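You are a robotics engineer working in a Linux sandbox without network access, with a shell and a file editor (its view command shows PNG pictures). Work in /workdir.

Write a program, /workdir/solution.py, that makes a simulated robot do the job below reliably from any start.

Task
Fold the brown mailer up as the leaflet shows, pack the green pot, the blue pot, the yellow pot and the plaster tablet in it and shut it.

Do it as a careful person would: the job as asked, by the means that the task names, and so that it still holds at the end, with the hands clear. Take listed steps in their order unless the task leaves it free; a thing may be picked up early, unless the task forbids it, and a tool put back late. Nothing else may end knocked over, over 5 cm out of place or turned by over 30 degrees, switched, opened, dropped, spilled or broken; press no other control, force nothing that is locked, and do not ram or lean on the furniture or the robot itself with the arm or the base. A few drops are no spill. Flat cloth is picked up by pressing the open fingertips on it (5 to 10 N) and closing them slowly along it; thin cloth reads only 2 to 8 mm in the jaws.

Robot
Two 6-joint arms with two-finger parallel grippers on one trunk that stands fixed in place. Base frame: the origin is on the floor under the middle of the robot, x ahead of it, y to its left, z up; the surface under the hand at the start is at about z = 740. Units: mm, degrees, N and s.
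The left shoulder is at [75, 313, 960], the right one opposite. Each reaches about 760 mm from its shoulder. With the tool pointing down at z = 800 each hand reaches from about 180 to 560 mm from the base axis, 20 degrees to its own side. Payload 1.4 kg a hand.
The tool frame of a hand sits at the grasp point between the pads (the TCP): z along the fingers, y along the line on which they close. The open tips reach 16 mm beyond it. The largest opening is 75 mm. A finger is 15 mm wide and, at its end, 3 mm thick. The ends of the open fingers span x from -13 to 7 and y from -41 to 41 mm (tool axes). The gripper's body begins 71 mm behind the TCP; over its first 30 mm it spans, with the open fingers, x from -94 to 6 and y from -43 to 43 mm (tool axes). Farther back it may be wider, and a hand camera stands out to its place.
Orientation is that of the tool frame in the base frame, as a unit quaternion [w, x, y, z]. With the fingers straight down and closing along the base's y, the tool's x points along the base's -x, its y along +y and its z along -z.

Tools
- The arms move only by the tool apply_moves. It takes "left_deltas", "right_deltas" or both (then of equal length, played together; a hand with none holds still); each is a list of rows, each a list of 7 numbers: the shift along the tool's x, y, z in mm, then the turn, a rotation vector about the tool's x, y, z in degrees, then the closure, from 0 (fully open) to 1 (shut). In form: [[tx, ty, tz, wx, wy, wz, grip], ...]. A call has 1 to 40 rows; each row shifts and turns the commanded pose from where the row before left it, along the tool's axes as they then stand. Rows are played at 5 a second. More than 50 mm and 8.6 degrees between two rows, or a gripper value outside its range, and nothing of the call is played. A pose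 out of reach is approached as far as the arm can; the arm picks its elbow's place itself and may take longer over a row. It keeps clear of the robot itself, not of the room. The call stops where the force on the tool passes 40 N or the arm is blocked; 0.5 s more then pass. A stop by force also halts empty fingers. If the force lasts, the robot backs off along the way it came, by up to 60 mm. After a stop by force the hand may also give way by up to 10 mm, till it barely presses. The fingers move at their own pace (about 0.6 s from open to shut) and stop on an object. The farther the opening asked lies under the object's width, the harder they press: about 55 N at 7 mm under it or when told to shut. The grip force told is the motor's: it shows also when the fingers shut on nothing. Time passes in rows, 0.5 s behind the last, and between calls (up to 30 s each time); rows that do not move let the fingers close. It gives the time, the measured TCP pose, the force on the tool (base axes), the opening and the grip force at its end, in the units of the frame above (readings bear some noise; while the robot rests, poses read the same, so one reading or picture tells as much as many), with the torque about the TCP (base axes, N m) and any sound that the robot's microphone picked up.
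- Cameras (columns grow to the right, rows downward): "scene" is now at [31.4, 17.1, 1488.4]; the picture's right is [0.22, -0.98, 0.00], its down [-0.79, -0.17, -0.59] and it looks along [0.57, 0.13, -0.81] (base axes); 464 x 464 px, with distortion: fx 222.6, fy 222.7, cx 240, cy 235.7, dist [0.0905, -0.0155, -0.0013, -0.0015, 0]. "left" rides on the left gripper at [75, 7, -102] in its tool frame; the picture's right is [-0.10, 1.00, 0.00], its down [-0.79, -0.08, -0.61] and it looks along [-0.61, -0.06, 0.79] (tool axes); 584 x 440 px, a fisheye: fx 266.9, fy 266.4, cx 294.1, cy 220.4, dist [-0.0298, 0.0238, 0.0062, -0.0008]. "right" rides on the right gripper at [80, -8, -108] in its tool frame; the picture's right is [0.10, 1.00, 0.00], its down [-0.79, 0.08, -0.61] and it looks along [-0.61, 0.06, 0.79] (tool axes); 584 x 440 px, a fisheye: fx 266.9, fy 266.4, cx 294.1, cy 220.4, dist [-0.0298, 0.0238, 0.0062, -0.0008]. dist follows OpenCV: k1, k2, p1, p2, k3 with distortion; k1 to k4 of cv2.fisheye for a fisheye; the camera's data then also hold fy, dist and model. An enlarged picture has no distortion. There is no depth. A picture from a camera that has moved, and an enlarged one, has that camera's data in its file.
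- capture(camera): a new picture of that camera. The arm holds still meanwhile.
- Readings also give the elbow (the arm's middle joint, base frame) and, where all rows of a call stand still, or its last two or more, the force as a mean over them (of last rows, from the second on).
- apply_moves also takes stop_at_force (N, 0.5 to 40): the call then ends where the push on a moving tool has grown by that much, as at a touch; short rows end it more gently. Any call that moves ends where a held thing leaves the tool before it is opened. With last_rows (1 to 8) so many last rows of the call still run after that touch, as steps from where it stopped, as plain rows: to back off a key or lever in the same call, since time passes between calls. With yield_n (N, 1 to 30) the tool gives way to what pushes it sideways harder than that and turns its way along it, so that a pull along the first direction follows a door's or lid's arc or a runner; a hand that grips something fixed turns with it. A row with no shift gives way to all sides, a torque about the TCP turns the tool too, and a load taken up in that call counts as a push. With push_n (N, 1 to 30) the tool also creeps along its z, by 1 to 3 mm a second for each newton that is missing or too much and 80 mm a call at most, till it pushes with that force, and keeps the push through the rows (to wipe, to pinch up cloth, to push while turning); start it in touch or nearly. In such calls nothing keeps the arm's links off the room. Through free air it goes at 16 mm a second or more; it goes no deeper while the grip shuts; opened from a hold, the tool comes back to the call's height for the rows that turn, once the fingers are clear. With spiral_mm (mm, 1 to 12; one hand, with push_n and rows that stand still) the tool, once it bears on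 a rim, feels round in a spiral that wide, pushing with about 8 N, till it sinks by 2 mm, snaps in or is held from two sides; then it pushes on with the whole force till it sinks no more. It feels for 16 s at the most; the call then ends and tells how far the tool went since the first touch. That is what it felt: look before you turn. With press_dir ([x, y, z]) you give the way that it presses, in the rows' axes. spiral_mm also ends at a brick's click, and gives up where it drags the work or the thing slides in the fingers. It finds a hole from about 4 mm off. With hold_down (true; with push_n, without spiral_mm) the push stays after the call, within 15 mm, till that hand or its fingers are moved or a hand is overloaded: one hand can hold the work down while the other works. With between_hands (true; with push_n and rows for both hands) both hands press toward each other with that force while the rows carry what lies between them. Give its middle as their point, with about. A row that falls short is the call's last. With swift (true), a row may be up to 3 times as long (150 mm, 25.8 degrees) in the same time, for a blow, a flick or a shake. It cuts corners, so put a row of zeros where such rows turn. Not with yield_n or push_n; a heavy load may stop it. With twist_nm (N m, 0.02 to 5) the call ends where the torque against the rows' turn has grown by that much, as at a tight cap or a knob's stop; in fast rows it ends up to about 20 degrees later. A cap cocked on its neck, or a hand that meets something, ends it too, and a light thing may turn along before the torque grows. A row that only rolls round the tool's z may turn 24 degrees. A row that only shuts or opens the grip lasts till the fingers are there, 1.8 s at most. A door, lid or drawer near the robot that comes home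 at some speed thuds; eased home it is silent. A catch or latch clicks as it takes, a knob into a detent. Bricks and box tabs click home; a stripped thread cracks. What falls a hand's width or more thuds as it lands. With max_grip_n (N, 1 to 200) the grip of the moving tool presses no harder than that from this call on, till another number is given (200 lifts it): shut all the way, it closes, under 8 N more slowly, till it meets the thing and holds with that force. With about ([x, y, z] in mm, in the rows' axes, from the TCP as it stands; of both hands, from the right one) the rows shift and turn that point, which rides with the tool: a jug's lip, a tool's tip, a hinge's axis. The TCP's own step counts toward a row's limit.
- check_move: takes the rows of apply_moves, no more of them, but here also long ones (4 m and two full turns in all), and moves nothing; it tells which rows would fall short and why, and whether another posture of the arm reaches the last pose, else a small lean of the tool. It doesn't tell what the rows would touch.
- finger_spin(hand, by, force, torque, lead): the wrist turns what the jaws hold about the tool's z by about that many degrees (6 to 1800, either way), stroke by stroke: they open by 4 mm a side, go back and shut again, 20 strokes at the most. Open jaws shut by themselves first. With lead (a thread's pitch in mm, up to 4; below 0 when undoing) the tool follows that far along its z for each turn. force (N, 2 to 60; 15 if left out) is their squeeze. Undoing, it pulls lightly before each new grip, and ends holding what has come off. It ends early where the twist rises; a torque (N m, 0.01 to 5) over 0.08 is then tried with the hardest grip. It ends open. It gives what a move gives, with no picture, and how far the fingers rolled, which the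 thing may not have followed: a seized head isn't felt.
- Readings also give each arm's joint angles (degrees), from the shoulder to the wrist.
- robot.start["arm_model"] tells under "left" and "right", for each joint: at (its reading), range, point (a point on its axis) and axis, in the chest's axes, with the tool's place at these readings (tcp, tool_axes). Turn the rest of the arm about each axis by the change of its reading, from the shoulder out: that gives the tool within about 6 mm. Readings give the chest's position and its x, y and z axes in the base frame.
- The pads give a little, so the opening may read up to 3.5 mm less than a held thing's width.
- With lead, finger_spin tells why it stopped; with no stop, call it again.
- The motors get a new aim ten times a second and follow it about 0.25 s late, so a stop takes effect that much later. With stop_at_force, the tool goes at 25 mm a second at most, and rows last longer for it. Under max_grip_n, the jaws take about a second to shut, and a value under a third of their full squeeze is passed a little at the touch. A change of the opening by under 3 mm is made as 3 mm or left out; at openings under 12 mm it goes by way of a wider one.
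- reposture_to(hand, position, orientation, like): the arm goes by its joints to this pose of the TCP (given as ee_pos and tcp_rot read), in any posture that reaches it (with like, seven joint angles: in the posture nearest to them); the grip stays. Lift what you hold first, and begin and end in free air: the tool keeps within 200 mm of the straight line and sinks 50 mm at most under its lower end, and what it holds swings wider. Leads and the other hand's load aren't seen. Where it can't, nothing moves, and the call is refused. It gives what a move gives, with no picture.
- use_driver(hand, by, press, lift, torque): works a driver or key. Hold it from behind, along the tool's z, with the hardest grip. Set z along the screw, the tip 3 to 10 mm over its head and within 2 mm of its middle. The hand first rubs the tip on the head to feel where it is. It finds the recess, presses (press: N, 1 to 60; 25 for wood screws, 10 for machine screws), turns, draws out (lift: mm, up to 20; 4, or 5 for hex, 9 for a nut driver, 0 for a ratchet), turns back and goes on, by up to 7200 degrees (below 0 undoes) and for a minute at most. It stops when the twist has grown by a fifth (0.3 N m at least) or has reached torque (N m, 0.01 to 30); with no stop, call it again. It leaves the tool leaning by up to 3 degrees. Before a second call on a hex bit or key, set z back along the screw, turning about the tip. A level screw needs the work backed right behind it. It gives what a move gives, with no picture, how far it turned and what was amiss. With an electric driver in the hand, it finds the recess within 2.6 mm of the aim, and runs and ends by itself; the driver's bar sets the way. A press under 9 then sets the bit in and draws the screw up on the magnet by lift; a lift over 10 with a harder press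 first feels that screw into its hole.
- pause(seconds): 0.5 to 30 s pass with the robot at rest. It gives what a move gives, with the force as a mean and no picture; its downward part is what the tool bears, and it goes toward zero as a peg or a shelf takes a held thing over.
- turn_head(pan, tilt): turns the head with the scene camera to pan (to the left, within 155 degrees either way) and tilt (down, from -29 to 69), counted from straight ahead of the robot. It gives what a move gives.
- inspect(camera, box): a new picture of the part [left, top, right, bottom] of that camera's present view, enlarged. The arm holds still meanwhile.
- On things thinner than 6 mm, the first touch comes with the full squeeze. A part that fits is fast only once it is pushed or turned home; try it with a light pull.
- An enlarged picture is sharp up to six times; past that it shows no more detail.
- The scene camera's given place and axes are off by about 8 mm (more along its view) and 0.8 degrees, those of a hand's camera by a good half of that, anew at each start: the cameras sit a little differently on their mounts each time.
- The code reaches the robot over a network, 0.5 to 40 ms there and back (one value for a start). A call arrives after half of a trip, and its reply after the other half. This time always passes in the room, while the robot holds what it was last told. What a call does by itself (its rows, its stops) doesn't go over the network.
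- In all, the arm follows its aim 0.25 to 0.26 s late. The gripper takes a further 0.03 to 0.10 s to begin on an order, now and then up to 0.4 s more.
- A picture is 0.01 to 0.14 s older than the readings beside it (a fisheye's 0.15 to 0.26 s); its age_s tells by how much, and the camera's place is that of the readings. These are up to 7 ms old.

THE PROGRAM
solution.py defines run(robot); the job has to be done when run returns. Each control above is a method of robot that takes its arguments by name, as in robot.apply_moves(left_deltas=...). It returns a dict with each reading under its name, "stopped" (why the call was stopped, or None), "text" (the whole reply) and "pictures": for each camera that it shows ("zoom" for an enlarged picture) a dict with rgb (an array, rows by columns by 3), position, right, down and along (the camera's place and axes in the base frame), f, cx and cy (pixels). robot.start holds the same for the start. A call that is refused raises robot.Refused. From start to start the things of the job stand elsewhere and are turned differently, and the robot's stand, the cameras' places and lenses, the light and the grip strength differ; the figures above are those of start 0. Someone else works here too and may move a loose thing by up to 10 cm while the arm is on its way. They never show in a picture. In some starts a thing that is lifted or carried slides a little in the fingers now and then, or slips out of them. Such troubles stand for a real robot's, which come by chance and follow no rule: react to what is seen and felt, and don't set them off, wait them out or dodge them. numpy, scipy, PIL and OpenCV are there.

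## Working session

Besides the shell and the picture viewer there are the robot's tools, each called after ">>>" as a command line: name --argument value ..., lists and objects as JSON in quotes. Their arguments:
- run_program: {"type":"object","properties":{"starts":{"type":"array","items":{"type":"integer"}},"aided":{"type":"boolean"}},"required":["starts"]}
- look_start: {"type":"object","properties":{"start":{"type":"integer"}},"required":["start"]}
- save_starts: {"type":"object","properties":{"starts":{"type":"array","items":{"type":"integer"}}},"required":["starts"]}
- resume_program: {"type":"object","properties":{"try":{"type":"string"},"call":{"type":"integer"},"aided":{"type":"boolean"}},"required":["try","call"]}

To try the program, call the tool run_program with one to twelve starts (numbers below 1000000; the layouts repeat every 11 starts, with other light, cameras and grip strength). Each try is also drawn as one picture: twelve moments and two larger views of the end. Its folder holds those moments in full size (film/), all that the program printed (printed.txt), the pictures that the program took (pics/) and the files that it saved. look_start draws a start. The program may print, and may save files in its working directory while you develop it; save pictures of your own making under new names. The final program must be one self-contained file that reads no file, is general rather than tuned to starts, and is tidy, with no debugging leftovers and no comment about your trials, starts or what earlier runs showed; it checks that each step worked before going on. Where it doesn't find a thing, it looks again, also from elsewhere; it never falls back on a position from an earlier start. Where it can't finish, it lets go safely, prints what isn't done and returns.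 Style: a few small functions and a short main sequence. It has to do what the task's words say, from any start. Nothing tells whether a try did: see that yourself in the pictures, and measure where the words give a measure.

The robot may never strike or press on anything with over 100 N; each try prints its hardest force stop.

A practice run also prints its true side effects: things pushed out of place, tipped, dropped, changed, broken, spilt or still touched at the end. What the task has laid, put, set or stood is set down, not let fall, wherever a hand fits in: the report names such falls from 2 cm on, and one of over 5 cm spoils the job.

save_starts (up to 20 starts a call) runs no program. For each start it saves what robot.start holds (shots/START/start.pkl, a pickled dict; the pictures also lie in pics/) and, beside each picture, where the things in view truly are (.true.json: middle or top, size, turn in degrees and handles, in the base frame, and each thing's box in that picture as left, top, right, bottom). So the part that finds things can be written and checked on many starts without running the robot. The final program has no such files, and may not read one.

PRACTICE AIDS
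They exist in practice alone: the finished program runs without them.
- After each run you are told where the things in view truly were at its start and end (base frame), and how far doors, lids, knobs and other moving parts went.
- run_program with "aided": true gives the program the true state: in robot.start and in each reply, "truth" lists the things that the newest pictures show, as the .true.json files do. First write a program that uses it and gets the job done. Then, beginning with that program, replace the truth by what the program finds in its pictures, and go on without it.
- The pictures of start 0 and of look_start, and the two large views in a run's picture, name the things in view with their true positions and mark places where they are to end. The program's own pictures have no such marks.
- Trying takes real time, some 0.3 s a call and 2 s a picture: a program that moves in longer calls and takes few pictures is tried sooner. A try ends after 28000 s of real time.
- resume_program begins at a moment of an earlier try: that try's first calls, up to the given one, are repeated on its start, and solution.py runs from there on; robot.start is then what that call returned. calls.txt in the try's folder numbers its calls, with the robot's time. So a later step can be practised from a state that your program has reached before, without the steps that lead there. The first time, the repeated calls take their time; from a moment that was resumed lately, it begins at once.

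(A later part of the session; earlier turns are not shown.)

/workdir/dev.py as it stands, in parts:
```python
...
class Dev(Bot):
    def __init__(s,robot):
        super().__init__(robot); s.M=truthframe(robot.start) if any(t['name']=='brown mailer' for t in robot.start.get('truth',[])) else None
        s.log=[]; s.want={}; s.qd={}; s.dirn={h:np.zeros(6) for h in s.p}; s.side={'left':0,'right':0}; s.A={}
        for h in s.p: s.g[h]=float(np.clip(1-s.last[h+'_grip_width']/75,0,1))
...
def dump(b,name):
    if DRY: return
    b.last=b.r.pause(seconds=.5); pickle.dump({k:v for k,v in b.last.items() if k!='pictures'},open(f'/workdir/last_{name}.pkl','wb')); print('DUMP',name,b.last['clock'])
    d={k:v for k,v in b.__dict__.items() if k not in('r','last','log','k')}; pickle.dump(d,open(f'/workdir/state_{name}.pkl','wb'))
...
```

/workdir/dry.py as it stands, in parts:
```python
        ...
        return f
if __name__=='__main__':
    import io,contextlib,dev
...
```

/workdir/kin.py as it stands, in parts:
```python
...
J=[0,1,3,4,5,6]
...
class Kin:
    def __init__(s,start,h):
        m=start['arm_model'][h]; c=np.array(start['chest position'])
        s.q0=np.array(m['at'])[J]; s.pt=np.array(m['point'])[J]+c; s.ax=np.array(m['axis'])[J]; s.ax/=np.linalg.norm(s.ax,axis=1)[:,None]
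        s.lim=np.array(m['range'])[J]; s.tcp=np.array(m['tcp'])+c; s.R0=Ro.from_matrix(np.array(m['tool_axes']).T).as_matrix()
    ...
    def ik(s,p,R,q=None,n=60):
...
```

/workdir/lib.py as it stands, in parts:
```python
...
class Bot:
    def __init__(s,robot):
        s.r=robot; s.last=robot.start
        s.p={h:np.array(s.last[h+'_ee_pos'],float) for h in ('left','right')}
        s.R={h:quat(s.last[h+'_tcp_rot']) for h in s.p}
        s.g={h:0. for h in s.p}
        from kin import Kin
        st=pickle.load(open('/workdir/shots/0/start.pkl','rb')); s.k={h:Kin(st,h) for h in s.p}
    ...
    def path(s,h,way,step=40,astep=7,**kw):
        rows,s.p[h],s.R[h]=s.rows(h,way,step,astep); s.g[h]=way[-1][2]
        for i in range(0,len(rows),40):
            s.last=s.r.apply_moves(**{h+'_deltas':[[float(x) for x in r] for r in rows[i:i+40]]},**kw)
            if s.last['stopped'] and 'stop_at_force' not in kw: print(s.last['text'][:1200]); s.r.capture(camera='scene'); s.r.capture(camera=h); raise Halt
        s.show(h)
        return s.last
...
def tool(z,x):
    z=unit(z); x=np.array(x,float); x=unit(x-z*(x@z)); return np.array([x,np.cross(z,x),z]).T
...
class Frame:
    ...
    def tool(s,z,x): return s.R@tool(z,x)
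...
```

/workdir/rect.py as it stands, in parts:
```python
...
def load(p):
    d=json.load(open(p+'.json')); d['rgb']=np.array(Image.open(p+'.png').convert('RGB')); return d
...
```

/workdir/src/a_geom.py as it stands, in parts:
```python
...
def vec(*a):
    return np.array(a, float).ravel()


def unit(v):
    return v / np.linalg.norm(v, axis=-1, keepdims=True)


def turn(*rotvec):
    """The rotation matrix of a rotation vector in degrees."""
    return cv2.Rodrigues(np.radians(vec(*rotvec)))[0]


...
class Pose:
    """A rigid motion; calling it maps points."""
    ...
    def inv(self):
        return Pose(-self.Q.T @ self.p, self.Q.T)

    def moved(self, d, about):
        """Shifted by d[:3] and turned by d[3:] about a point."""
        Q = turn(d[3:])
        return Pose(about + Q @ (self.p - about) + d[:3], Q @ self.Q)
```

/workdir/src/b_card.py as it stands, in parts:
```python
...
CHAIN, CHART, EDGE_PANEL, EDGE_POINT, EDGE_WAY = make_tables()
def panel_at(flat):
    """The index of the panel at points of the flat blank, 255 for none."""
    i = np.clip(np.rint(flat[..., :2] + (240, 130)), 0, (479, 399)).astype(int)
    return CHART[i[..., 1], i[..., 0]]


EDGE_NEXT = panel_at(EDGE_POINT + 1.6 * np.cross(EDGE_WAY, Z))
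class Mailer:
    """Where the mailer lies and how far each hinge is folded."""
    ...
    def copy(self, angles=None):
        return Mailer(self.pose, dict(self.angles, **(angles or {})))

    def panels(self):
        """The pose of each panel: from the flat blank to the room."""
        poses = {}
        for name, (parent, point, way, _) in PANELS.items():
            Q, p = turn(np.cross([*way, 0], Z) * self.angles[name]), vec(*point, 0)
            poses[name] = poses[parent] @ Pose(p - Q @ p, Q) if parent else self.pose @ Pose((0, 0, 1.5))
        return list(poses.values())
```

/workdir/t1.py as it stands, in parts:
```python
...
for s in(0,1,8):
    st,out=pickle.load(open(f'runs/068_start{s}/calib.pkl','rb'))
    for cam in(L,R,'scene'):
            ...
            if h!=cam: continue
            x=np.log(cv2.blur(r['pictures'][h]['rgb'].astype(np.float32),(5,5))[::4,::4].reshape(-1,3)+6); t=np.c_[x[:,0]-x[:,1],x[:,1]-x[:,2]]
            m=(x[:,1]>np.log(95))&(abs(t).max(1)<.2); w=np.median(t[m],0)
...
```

```bash
cd /workdir; cat > src/c_see.py <<'EOF'
from b_card import *

# ---------------------------------------------------------------- pictures

CARD_TINT = vec(.165, .245)       # log(R/G), log(G/B) of the card against white


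def sample(image, uv):
    """The image at pixel places (rows of points), nan outside."""
    uv = np.nan_to_num(uv - .5).astype(np.float32)
    return cv2.remap(image, uv[..., 0], uv[..., 1], cv2.INTER_LINEAR, borderValue=(np.nan,) * 4)


class View:
    """A picture, its camera's pose, and the spheres round the robot's parts that may hide things."""

    def __init__(self, picture, pose=None, spheres=np.zeros((0, 4))):
        self.lens, self.pose, self.spheres = picture, pose or camera_pose(picture), spheres
        x = np.log(cv2.GaussianBlur(picture['rgb'].astype(np.float32), (0, 0), .8) + 6)
        tint = -np.diff(x, axis=2)
        white = tint[::4, ::4][(x[::4, ::4, 1] > np.log(95)) & (np.abs(tint[::4, ::4]).max(2) < .2)]
        self.tint = (tint - (np.median(white, 0) if len(white) else 0)).astype(np.float32)
        self.light = x[..., 1].copy()
        brown = self.tint @ (CARD_TINT / (CARD_TINT @ CARD_TINT))
        stray = np.abs(self.tint @ (unit(CARD_TINT)[::-1] * (1, -1)))
        self.brown = (np.clip(brown, 0, 1.4) * (stray < .07 + .04 * brown) * (brown < 3)).astype(np.float32)
        self.brown[self.light < np.log(15)] = np.nan

    def project(self, P):
        x, y, z = np.moveaxis(self.pose.inv()(P), -1, 0)
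        c = self.lens
        if c.get('model') == 'fisheye':
            r = np.hypot(x, y) + 1e-9
            t = np.minimum(np.arctan2(r, z), 1.5)
            k = t * np.polyval([*c['dist'][::-1], 1], t * t) / r
            a, b = x * k, y * k
        else:
            a, b = x / np.maximum(z, 1), y / np.maximum(z, 1)
            k1, k2, p1, p2, k3 = c.get('dist') or [0] * 5
            rr = a * a + b * b
            k = np.polyval([k3, k2, k1, 1], np.minimum(rr, 3))
            a, b = a * k + 2 * p1 * a * b + p2 * (rr + 2 * a * a), b * k + p1 * (rr + 2 * b * b) + 2 * p2 * a * b
        return np.stack([c['cx'] + c['f'] * a, c['cy'] + c.get('fy', c['f']) * b], -1)

    def hidden(self, P, margin=0):
        """Which points have a part of the robot in front of them."""
        ray, C = P - self.pose.p, self.spheres[:, :3] - self.pose.p
        along = unit(ray) @ C.T
        near = (C * C).sum(1) - along ** 2 < (self.spheres[:, 3] + margin * np.linalg.norm(C, axis=1)) ** 2
        return (near & (along > 0) & (along < np.linalg.norm(ray, axis=1)[:, None] + self.spheres[:, 3])).any(1)


def camera_pose(picture):
    axes = np.array([picture[k] for k in ('right', 'down', 'along')], float).T
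    return Pose(picture['position'], Rotation.from_matrix(axes).as_matrix())


def cast(poses, eye, P):
    """For rays from eye through P: the distance at which each meets each panel, inf where it misses."""
    rays, reach = unit(P - eye), np.full((len(poses), len(P)), np.inf)
    for k, pose in enumerate(poses):
        e, d = pose.inv()(eye), rays @ pose.Q
        t = -e[2] / np.where(np.abs(d[:, 2]) < 1e-6, 1e-6, d[:, 2])
        hit = (t > 0) & (panel_at(e + d * t[:, None]) == k)
        reach[k, hit] = t[hit]
    return reach


def visible_edges(view, poses):
    """The edge samples that the view shows: panel, place, way out, and whether no card lies behind."""
    Q, p = np.array([t.Q for t in poses]), np.array([t.p for t in poses])
    k, eye = EDGE_PANEL, view.pose.p
    P, way = np.einsum('nij,nj->ni', Q[k], EDGE_POINT) + p[k], np.einsum('nij,nj->ni', Q[k], EDGE_WAY)
    normal, ray, far = Q[k, :, 2], unit(P - eye), np.linalg.norm(P - eye, axis=1)
    out = unit(np.cross(way, ray))
    out *= np.sign((out * np.cross(way, normal)).sum(1))[:, None]
    joined = EDGE_NEXT < 255
    flush = joined & (np.abs((Q[EDGE_NEXT % 255, :, 2] * normal).sum(1)) > .9)
    hits = cast(poses, eye, P)
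    hits[k, np.arange(len(k))] = np.inf
    shown = ~flush & (hits.min(0) > far - 4) & (np.abs((way * ray).sum(1)) < .93)
    k, P, out, normal, joined, far = (a[shown] for a in (k, P, out, normal, joined, far))
    P = P + out * np.where(joined, 1.5, 1.5 * np.abs((out * normal).sum(1)))[:, None]
    free = np.isinf(np.minimum(cast(poses, eye, P + out * far[:, None] / 200), cast(poses, eye, P + out * far[:, None] / 70)).min(0))
    keep = ~view.hidden(P, .02)
    return k[keep], P[keep], out[keep], free[keep]


def edge_offsets(view, P, out, reach):
    """How many pixels outside each place the card's outline lies, how sure that is, and pixels per mm of shift."""
    uv = view.project(P)
    slope = np.stack([view.project(P + d) - uv for d in np.eye(3)], -1)
    ray = unit(P - view.pose.p)
    along = unit(np.einsum('nij,nj->ni', slope, np.cross(out, ray)))
    normal = along[:, ::-1] * (1, -1)
    normal *= np.sign((normal * np.einsum('nij,nj->ni', slope, out)).sum(1))[:, None]
    steps = np.arange(-reach - 3, reach + 4)
    line = uv[:, None] + normal[:, None] * steps[:, None]
    b = sum(sample(view.brown, line + along[:, None] * d) for d in (-1.2, 1.2)) / 2
    inside, outside = (b[:, :-6] + b[:, 1:-5] + b[:, 2:-4]) / 3, (b[:, 4:-2] + b[:, 5:-1] + b[:, 6:]) / 3
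    fall = np.nan_to_num((inside - outside) * (outside < .6))
    best, rows = np.argmax(fall - .3 * np.abs(steps[3:-3]) / reach, 1), np.arange(len(P))
    window = b[rows[:, None], best[:, None] + np.arange(7)]
    high, low = window[:, :2].mean(1)[:, None], window[:, 5:].mean(1)[:, None]
    part = np.clip((window[:, 1:6] - low) / np.maximum(high - low, .1), 0, 1).sum(1)
    return np.nan_to_num(best - reach + part - 2.5), np.clip(fall[rows, best] / .3 - 1, 0, 1), np.einsum('ni,nij->nj', normal, slope)
EOF
cat > t2.py <<'EOF'
import sys; sys.path.insert(0,'src')
from c_see import *
import pickle,json
from kin import Kin
np.set_printoptions(precision=1,suppress=True,linewidth=200)
def own(tool,w):
    S=[]
    for z,x0,t in[(14,-4,3),(6,-10,5),(-4,-18,8),(-16,-30,12),(-30,-50,18),(-46,-85,25),(-62,-94,25)]:
        for x in np.arange(6-t/2,x0,-max(t,4)):
            for s in(-1,1): S.append([*tool([x,s*(w/2+t/2),z]),t/2+3])
    for x in(-10,-45,-80):
        for y in(-35,0,35): S.append([*tool([x,y,-80]),25])
    return np.array(S)
def fitcam(v,m,piv,sched=(30,24,16,10,6,4,3,3,3)):
    poses=m.panels(); d0=np.zeros(6); P0=v.pose; S0=v.spheres.copy(); sig=np.array([15,15,15,4,4,4.])
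    for reach in sched:
        k,P,out,free=visible_edges(v,poses); P,out=P[free],out[free]
        if len(P)<20: return None
        r,w0,g=edge_offsets(v,P,out,reach); J=-np.c_[g,np.radians(np.cross(P-piv,g))]; d=np.zeros(6)
        for it in range(4):
            e=r-J@d; w=w0/(1+(e/(max(.7,reach/3/(it+1))))**2)**2; H=J.T@(J*w[:,None])/4+np.diag(sig**-2); d=np.linalg.solve(H,J.T@(w*r)/4-d0/sig**2)
        d0+=d; v.pose=P0.moved(d0,piv); v.spheres[:,:3]=(v.pose@P0.inv())(S0[:,:3])
    e=r-J@d; good=(w0>.5)&(abs(e)<1.5)
    return d0,H,good.sum(),len(P),np.std(e[good]),(P,out,e,w0)
if __name__=='__main__':
  res=[]; ims=[]
  for s in(0,1,8):
    st,out=pickle.load(open(f'runs/068_start{s}/calib.pkl','rb')); t=[t for t in st['truth'] if t['name']=='brown mailer'][0]
    m=Mailer(Pose((*t['centre'][:2],740),turn(0,0,t['yaw']))); print(t)
    for i,(h,r,q) in enumerate(out[:32]):
        c0=st['pictures'][h]; qq=st[h+'_tcp_rot']; T0=Pose(st[h+'_ee_pos'],Rotation.from_quat([*qq[1:],qq[0]]).as_matrix()); mount=T0.inv()@camera_pose(c0)
        pic=r['pictures'][h]; T=camera_pose(pic)@mount.inv(); w=75 if i%4 else 30; v=View(pic,spheres=own(T,w)); t0=time.time()
        f=fitcam(v,m,T.p)
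        if f is None: continue
        d,H,ng,n,sd,(P,o,e,w0)=f; q1=Kin(st,h).ik(T.p,T.Q,q)[0]
        print(s,h,i,d,'tool',T.Q.T@d[:3],T.Q.T@d[3:],ng,n,round(sd,2),round(time.time()-t0,2)); res.append((s,h,i,q1,q,T,mount,v.pose,H,ng,n,P,o,e,w0,m.pose))
        im=pic['rgb'].copy()
        for u,ee,ww in zip(v.project(P),e,w0): cv2.circle(im,tuple(np.int32((u-.5)*16)),16,(0,255,0) if ww>.5 and abs(ee)<1.5 else (255,0,0),-1,cv2.LINE_AA,4)
        ims.append(im)
  pickle.dump(res,open('camfit.pkl','wb'))
  cv2.imwrite('m.png',np.vstack([np.hstack(ims[i:i+21:7]) for i in(1,34,66)])[...,::-1])
EOF
python3 t2.py | cut -c1-170
```

```text
{'name': 'brown mailer', 'centre': [416.0, 61.0, 741.0], 'size': [206.0, 98.0, 3.0], 'yaw': -94.0, 'tilt': 0, 'foot_top_z': [740.0, 743.0]}
0 left 0 [ 7.3 12.5 16.2  0.4 -0.2 -0.3] tool [ 14.3   2.6 -16.1] [-0.1  0.4  0.3] 239 269 0.29 0.04
0 left 1 [ 5.7 10.2 17.6  0.2 -0.2 -0.7] tool [ 12.1   3.2 -17. ] [-0.1  0.2  0.7] 228 239 0.33 0.04
0 left 2 [ 2.5 15.5 15.7  0.6 -0.4 -0.4] tool [ 14.3   4.4 -16.4] [-0.5  0.6  0.4] 228 239 0.21 0.04
0 left 3 [ 0.4 15.1 14.   0.9 -0.6 -0.3] tool [ 13.5   5.4 -14.5] [-0.9  0.6  0.4] 232 240 0.22 0.04
0 left 4 [ 1.8 17.  12.6  0.7 -0.5 -0.5] tool [ 13.3   3.  -16.2] [-0.5  0.6  0.6] 218 224 0.34 0.04
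0 left 5 [-8.5 10.4 11.7  1.1 -0.5 -0.3] tool [ 10.3   7.2 -12.7] [-1.1 -0.2  0.4] 224 235 0.33 0.04
0 left 6 [-11.1  11.5   9.6   1.3  -0.6  -0.7] tool [ 12.6   6.4 -12.1] [-1.4 -0.1  0.8] 201 223 0.29 0.04
0 left 7 [-15.3   6.8   8.7   1.3  -0.3  -0.6] tool [ 12.5   6.4 -12.6] [-1.1 -0.4  0.9] 229 236 0.29 0.04
0 left 8 [ 2.1 14.2 15.6  0.8 -0.4 -0.2] tool [ 13.4   5.1 -15.6] [-0.6  0.7  0.2] 203 214 0.3 0.04
0 left 9 [ 2.9 14.8 15.1  0.9 -0.6 -0.3] tool [ 14.2   4.7 -15.3] [-0.7  0.9  0.3] 202 222 0.32 0.04
0 left 10 [-5.9 12.1 13.1  1.1 -0.6 -0.3] tool [ 11.1   6.4 -13.6] [-1.2  0.1  0.3] 233 238 0.27 0.04
0 left 11 [-0.   7.9 18.1  0.8 -0.6 -0.6] tool [ 12.2   3.  -15.2] [-0.7  0.7  0.7] 193 217 0.25 0.04
0 left 12 [ 2.  16.8 12.9  0.6 -0.4 -0.5] tool [ 13.3   3.  -16.4] [-0.3  0.6  0.6] 209 216 0.33 0.04
0 left 13 [ 6.4 11.6 16.8  0.3 -0.3 -0.2] tool [ 13.7   2.8 -16.1] [-0.2  0.4  0.2] 197 217 0.33 0.04
0 left 14 [-8.6 14.3 10.4  1.2 -0.6 -0.3] tool [ 11.2   7.8 -14.2] [-1.2 -0.1  0.5] 220 243 0.31 0.04
0 left 15 [ 2.2 10.9 17.   0.4 -0.3 -0.6] tool [ 12.6   2.6 -15.7] [-0.3  0.3  0.6] 178 202 0.32 0.04
0 right 16 [-1.  -6.3 -4.7 -1.1  1.2  2.7] tool [ 4.9 -5.1  3.6] [-0.2  1.8 -2.6] 195 206 0.22 0.04
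0 right 17 [-2.7 -3.  -3.7 -0.5  0.9  2.9] tool [ 3.6 -2.9  3. ] [ 0.1  1.6 -2.7] 226 241 0.28 0.04
0 right 18 [-3.2 -3.1 -1.8  0.4  0.7  2.5] tool [ 4.1 -2.1  1.5] [-0.5  1.3 -2.2] 228 242 0.28 0.04
0 right 19 [-0.5 -0.2  2.7  1.7 -0.7  1.4] tool [ 1.3  1.7 -1.7] [-1.   0.6 -2. ] 195 234 0.37 0.04
0 right 20 [-1.3 -1.7 -3.2 -0.4  0.1  2.5] tool [ 0.1 -3.2  2.1] [ 0.7  0.9 -2.2] 207 214 0.24 0.04
0 right 21 [-0.8  0.9 -4.8 -1.   0.   2.9] tool [-0.5 -2.3  4.4] [ 1.4  0.3 -2.7] 208 221 0.28 0.04
0 right 22 [-0.9 -7.3 -5.6 -1.3  1.4  2.7] tool [ 7.  -4.   4.5] [-0.7  1.9 -2.6] 232 244 0.21 0.04
0 right 23 [-1.  -5.7 -3.2  0.1  2.1  2.8] tool [5.6 1.1 3.3] [-2.1 -0.1 -2.9] 187 196 0.27 0.04
0 right 24 [ 0.1 -4.1 -6.3 -1.3  1.1  2.8] tool [-0.9 -5.   5.5] [ 1.2  1.1 -2.8] 220 242 0.27 0.04
0 right 25 [-1.2 -0.4 -2.5  0.1 -0.1  2.6] tool [-0.6 -1.8  2. ] [ 0.9  0.7 -2.3] 185 193 0.28 0.04
0 right 26 [ 0.6 -8.2 -4.1 -0.5  1.3  2.7] tool [ 6.8 -5.8  2.4] [-1.2  1.5 -2.4] 197 260 0.22 0.04
0 right 27 [ 2.8 -6.  -5.2 -1.7  2.7  2.8] tool [4.4 3.  6.5] [-2.1 -1.2 -3.5] 235 245 0.33 0.04
0 right 28 [-1.2 -5.6 -6.6 -1.5  0.5  2.8] tool [ 3.7 -6.3  4.7] [ 0.7  1.4 -2.8] 197 213 0.26 0.04
0 right 29 [-3.2 -2.5 -5.4 -1.1  1.1  2.9] tool [ 3.9 -2.8  4.8] [ 0.8  1.5 -2.9] 218 230 0.29 0.04
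0 right 30 [-2.7 -1.8 -3.9 -0.4  0.3  2.7] tool [ 2.7 -3.4  2.7] [ 0.4  1.4 -2.4] 245 262 0.29 0.04
0 right 31 [-0.4  0.8 -5.3 -1.4  0.1  2.9] tool [-0.8 -2.5  4.7] [ 1.6  0.2 -2.8] 226 246 0.22 0.04
{'name': 'brown mailer', 'centre': [437.0, 119.0, 741.0], 'size': [206.0, 98.0, 3.0], 'yaw': -81.0, 'tilt': 0, 'foot_top_z': [740.0, 743.0]}
1 left 0 [-2.  -4.4  9.8  2.9 -1.5 -1.5] tool [-2.2  4.1 -9.9] [-2.3  1.4  2.4] 187 198 0.34 0.04
1 left 1 [-2.9 -4.3 10.3  2.8 -1.9 -1.1] tool [ -2.7   4.9 -10. ] [-2.6  0.9  2.2] 212 230 0.29 0.04
1 left 2 [-2.8 -7.3 11.   2.6 -2.2 -1.8] tool [  0.8   6.3 -11.9] [-1.7  2.6  2.2] 233 245 0.29 0.04
1 left 3 [-0.8 -8.3  9.4  2.8 -1.5 -2.5] tool [ -4.8   3.9 -10.9] [-2.6  1.2  2.8] 186 198 0.31 0.04
1 left 4 [-2.9 -5.6 10.8  3.  -1.2 -1.1] tool [  0.3   5.6 -11.2] [-1.6  2.   2.2] 173 187 0.27 0.04
1 left 5 [-2.3 -6.4  8.7  3.1 -2.4 -1.9] tool [-3.3  6.3 -8.5] [-0.5  2.9  3.3] 209 220 0.3 0.04
1 left 6 [-0.1 -6.2  9.4  3.  -1.9 -2.1] tool [-1.1  6.3 -9.3] [-0.9  2.8  2.9] 208 218 0.27 0.04
1 left 7 [-0.2 -7.   9.4  2.6 -2.  -2.7] tool [ -1.6   5.6 -10.1] [-1.6  2.7  2.9] 204 212 0.26 0.04
1 left 8 [ 0.5 -7.1  5.9  2.3 -1.8 -3.4] tool [-5.7 -0.9 -7.3] [-3.  -0.2  3.2] 193 214 0.24 0.04
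1 left 9 [-3.2 -4.1  9.2  3.4 -2.1 -0.5] tool [-2.3  6.4 -8. ] [-0.4  2.6  3. ] 211 224 0.35 0.04
1 left 10 [ 0.4 -6.6  7.9  2.5 -1.7 -2.6] tool [-4.3  3.4 -8.6] [-2.4  1.5  2.8] 195 228 0.32 0.04
1 left 11 [ 1.4 -5.9  6.7  2.2 -1.8 -3. ] tool [-4.6  2.5 -7.4] [-2.8  0.8  2.9] 182 223 0.29 0.04
1 left 12 [-3.4 -3.   9.6  3.  -2.7 -0.6] tool [-0.4  5.8 -8.9] [-0.4  2.9  2.8] 170 227 0.32 0.04
1 left 13 [-2.7 -5.6 10.2  2.9 -1.5 -1.4] tool [ -1.9   5.  -10.6] [-2.6  1.   2.2] 218 229 0.3 0.04
1 left 14 [-1.1 -6.1  8.   3.  -1.4 -2.3] tool [-4.7  1.5 -8.9] [-2.5  1.   3. ] 178 188 0.36 0.04
1 left 15 [-2.  -5.1  9.4  2.9 -1.6 -1.6] tool [-3.2  3.4 -9.8] [-2.7  0.7  2.4] 225 235 0.32 0.04
1 right 16 [ 3.5  2.1  0.7 -1.8 -0.2  2.5] tool [-0.2 -4.2  0.5] [-1.1  1.  -2.7] 226 240 0.3 0.04
1 right 17 [ 5.7  1.4 -2.  -0.6 -1.7  2.5] tool [-4.7 -3.5  2. ] [ 1.3 -0.2 -2.8] 206 225 0.29 0.04
1 right 18 [ 7.3  4.6  2.2 -1.7  0.2  2.4] tool [-6.4 -6.2 -0.4] [ 0.7  0.5 -2.9] 141 160 0.24 0.04
1 right 19 [ 1.9  4.8 -0.4 -2.6  0.2  2.6] tool [-2.7 -4.2  1.4] [-1.2  0.9 -3.3] 211 221 0.33 0.04
1 right 20 [ 6.7  1.1 -2.  -1.  -1.   2.7] tool [-4.6 -4.8  2.4] [ 1.2  0.2 -2.8] 207 216 0.23 0.04
1 right 21 [ 3.6  5.4 -1.1 -1.4  0.2  3.1] tool [-3.9 -5.3  1.1] [-0.4  1.1 -3.2] 225 260 0.33 0.04
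1 right 22 [ 2.6  5.2 -0.7 -1.7  0.   3. ] tool [-1.9 -5.5  1.1] [-1.3  1.  -3. ] 185 261 0.36 0.04
1 right 23 [ 5.1  4.2  0.3 -2.8  0.7  2.2] tool [ 2.5 -6.1  1. ] [-2.   0.5 -3. ] 229 242 0.32 0.04
1 right 24 [ 5.8  2.5 -0.  -2.5  0.4  2.3] tool [-2.2 -5.5  2.1] [ 0.1  1.1 -3.2] 180 192 0.2 0.04
1 right 25 [ 2.9  3.7 -1.2 -1.  -0.9  3. ] tool [-3.7 -2.4  2.1] [ 0.2  1.  -3.1] 237 255 0.25 0.04
1 right 26 [ 3.9  1.6  1.  -1.7 -0.1  2.5] tool [-2.5 -3.6  0.3] [ 0.2  0.8 -2.9] 126 133 0.4 0.04
1 right 27 [ 5.3  1.3 -0.1 -1.1 -1.   2.7] tool [-3.2 -4.4  1. ] [ 0.9  0.5 -2.9] 217 231 0.33 0.04
1 right 28 [ 6.6  2.8 -0.5 -1.2 -0.6  2.8] tool [-3.2 -6.3  1.6] [ 0.3  0.9 -2.9] 193 240 0.32 0.04
1 right 29 [ 5.7  5.6  0.5 -3.1  0.5  1.6] tool [-1.1 -7.9  1.4] [-0.6  1.3 -3.2] 191 205 0.25 0.04
1 right 30 [ 3.5  1.7 -3.3 -1.3 -2.2  2.8] tool [-3.  -0.3  4.1] [ 1.4 -1.1 -3.3] 205 216 0.24 0.04
1 right 31 [ 5.5  2.3 -0.2 -1.3 -0.7  2.5] tool [-3.8 -4.4  1.4] [ 0.7  0.6 -2.8] 214 232 0.29 0.04
{'name': 'brown mailer', 'centre': [362.0, 94.0, 741.0], 'size': [206.0, 98.0, 3.0], 'yaw': -127.0, 'tilt': 0, 'foot_top_z': [740.0, 743.0]}
8 left 0 [ 1.6  7.   4.5  3.9  1.  -1.7] tool [ 8.4 -0.7 -0.4] [1.  1.7 3.9] 174 180 0.24 0.04
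8 left 1 [-1.3  7.6  1.8  3.2  0.9 -2.2] tool [ 7.1 -2.8 -2.1] [1.4 1.2 3.5] 187 200 0.32 0.04
8 left 2 [-0.4  8.7  3.   3.3  1.4 -1.8] tool [ 9.2  0.3 -1.4] [1.1 1.4 3.6] 198 205 0.3 0.04
8 left 3 [-4.3  2.4  3.6  2.3  2.1 -2. ] tool [ 4.   0.  -4.6] [0.7 1.6 3.2] 164 236 0.27 0.04
8 left 4 [-2.7  4.   7.2  1.1  1.5 -2.5] tool [ 4.7  1.4 -7.1] [0.3 1.6 2.7] 172 181 0.39 0.04
8 left 5 [-1.1 10.3  2.3  4.   0.5 -1.4] tool [10.5  0.9 -1.5] [0.2 1.7 3.9] 226 237 0.34 0.04
8 left 6 [-0.1  2.6  8.3  1.2  2.  -2.4] tool [ 2.5  1.7 -8.2] [1.2 1.8 2.5] 212 229 0.35 0.04
8 left 7 [ 0.4  7.6  2.   1.9  1.4 -2.1] tool [ 6.9 -3.  -2.3] [1.9 0.1 2.5] 139 152 0.25 0.04
8 left 8 [ 0.8  7.3  3.8  1.6  1.  -2.4] tool [ 6.3 -1.  -5.3] [1.9 0.8 2.2] 192 227 0.44 0.04
8 left 9 [-0.5  6.8  6.7  1.7  1.4 -2.1] tool [ 8.  -0.1 -5.2] [1.1 1.  2.7] 119 137 0.21 0.04
8 left 10 [-5.5  4.6  5.5  1.4  1.7 -2.3] tool [ 5.9  0.8 -6.8] [0.6 1.7 2.5] 175 192 0.36 0.04
8 left 11 [ 0.4  4.9  6.9  2.4  2.  -1.8] tool [ 6.5  3.8 -3.9] [0.7 1.7 3.2] 202 211 0.38 0.04
8 left 12 [ 2.3  4.9  5.9  0.8  1.4 -2.4] tool [ 3.8  1.7 -6.9] [1.8 0.9 2. ] 204 211 0.37 0.04
8 left 13 [ 3.6  7.   2.7  4.4  0.3 -1.8] tool [ 7.5 -3.   1.8] [1.4 1.6 4.3] 207 220 0.27 0.04
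8 left 14 [-1.2  1.6  9.1  0.9  1.8 -2.5] tool [ 1.7  0.5 -9.2] [0.3 2.1 2.4] 229 252 0.38 0.04
8 left 15 [-1.3  8.9 -0.2  2.7  1.5 -1.7] tool [ 8.6 -2.2 -1.4] [1.8 0.8 2.8] 205 215 0.31 0.04
8 right 16 [-12.5   4.7   9.7   2.1  -1.5  -2.4] tool [11.8  6.5 -9.5] [-1.8 -1.8  2.3] 219 235 0.29 0.04
8 right 17 [-14.2   8.9   7.3   2.6  -1.9  -1.6] tool [ 12.2   8.2 -10.7] [-2.2 -1.8  2.3] 212 259 0.32 0.04
8 right 18 [-15.    5.    7.4   2.   -2.   -2. ] tool [12.5  7.6 -9.6] [-1.3 -2.3  2.3] 186 291 0.28 0.04
8 right 19 [-13.4   9.5   6.    2.9  -1.7  -2. ] tool [12.4  7.5 -9.8] [-2.4 -1.2  2.8] 164 273 0.31 0.04
8 right 20 [ -1.6 -14.6   4.9   1.7   1.4  -1.2] tool [  6.7   5.3 -12.8] [ 0.7 -0.7  2.3] 190 300 0.31 0.04
8 right 21 [-11.4   7.5  10.1   2.1  -1.8  -1.7] tool [ 11.3   7.4 -10.3] [-2.1 -1.8  1.7] 203 237 0.28 0.04
8 right 22 [-13.5   2.9  10.2   1.7  -1.7  -1.9] tool [ 12.    6.1 -10.6] [-1.2 -2.1  1.9] 220 231 0.31 0.04
8 right 23 [-10.8   5.8   9.9   2.   -1.7  -2.4] tool [11.1  5.9 -9.6] [-2.1 -1.7  2.3] 220 245 0.31 0.04
8 right 24 [-14.    7.7   8.1   2.6  -1.7  -2. ] tool [ 12.1   7.3 -10.9] [-2.2 -1.6  2.6] 272 282 0.26 0.04
8 right 25 [-12.1   5.9   9.4   1.8  -2.   -2. ] tool [11.8  6.  -9.7] [-1.8 -2.1  2. ] 225 280 0.27 0.04
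8 right 26 [-10.1   8.7  10.9   2.2  -1.9  -2.2] tool [ 11.5   6.3 -11.2] [-2.6 -1.3  2.3] 219 244 0.27 0.04
8 right 27 [-10.    9.7   8.8   2.2  -2.3  -2.1] tool [11.7  6.6 -9.6] [-2.6 -1.6  2.3] 268 286 0.29 0.04
8 right 28 [-12.4   6.5   9.7   2.2  -1.7  -2.3] tool [ 11.8   6.8 -10.2] [-2.1 -1.8  2.4] 209 241 0.3 0.04
8 right 29 [-10.8   4.9  10.2   1.5  -2.1  -2.1] tool [11.3  5.2 -9.4] [-1.7 -2.2  1.9] 244 256 0.27 0.04
8 right 30 [-8.2  7.1  9.2  1.7 -2.3 -2.4] tool [10.6  4.7 -8.3] [-2.5 -1.8  2.2] 245 277 0.28 0.04
8 right 31 [-11.7   7.1  10.1   2.2  -1.7  -2.2] tool [ 11.6   6.4 -10.7] [-2.2 -1.6  2.3] 233 252 0.28 0.04
```

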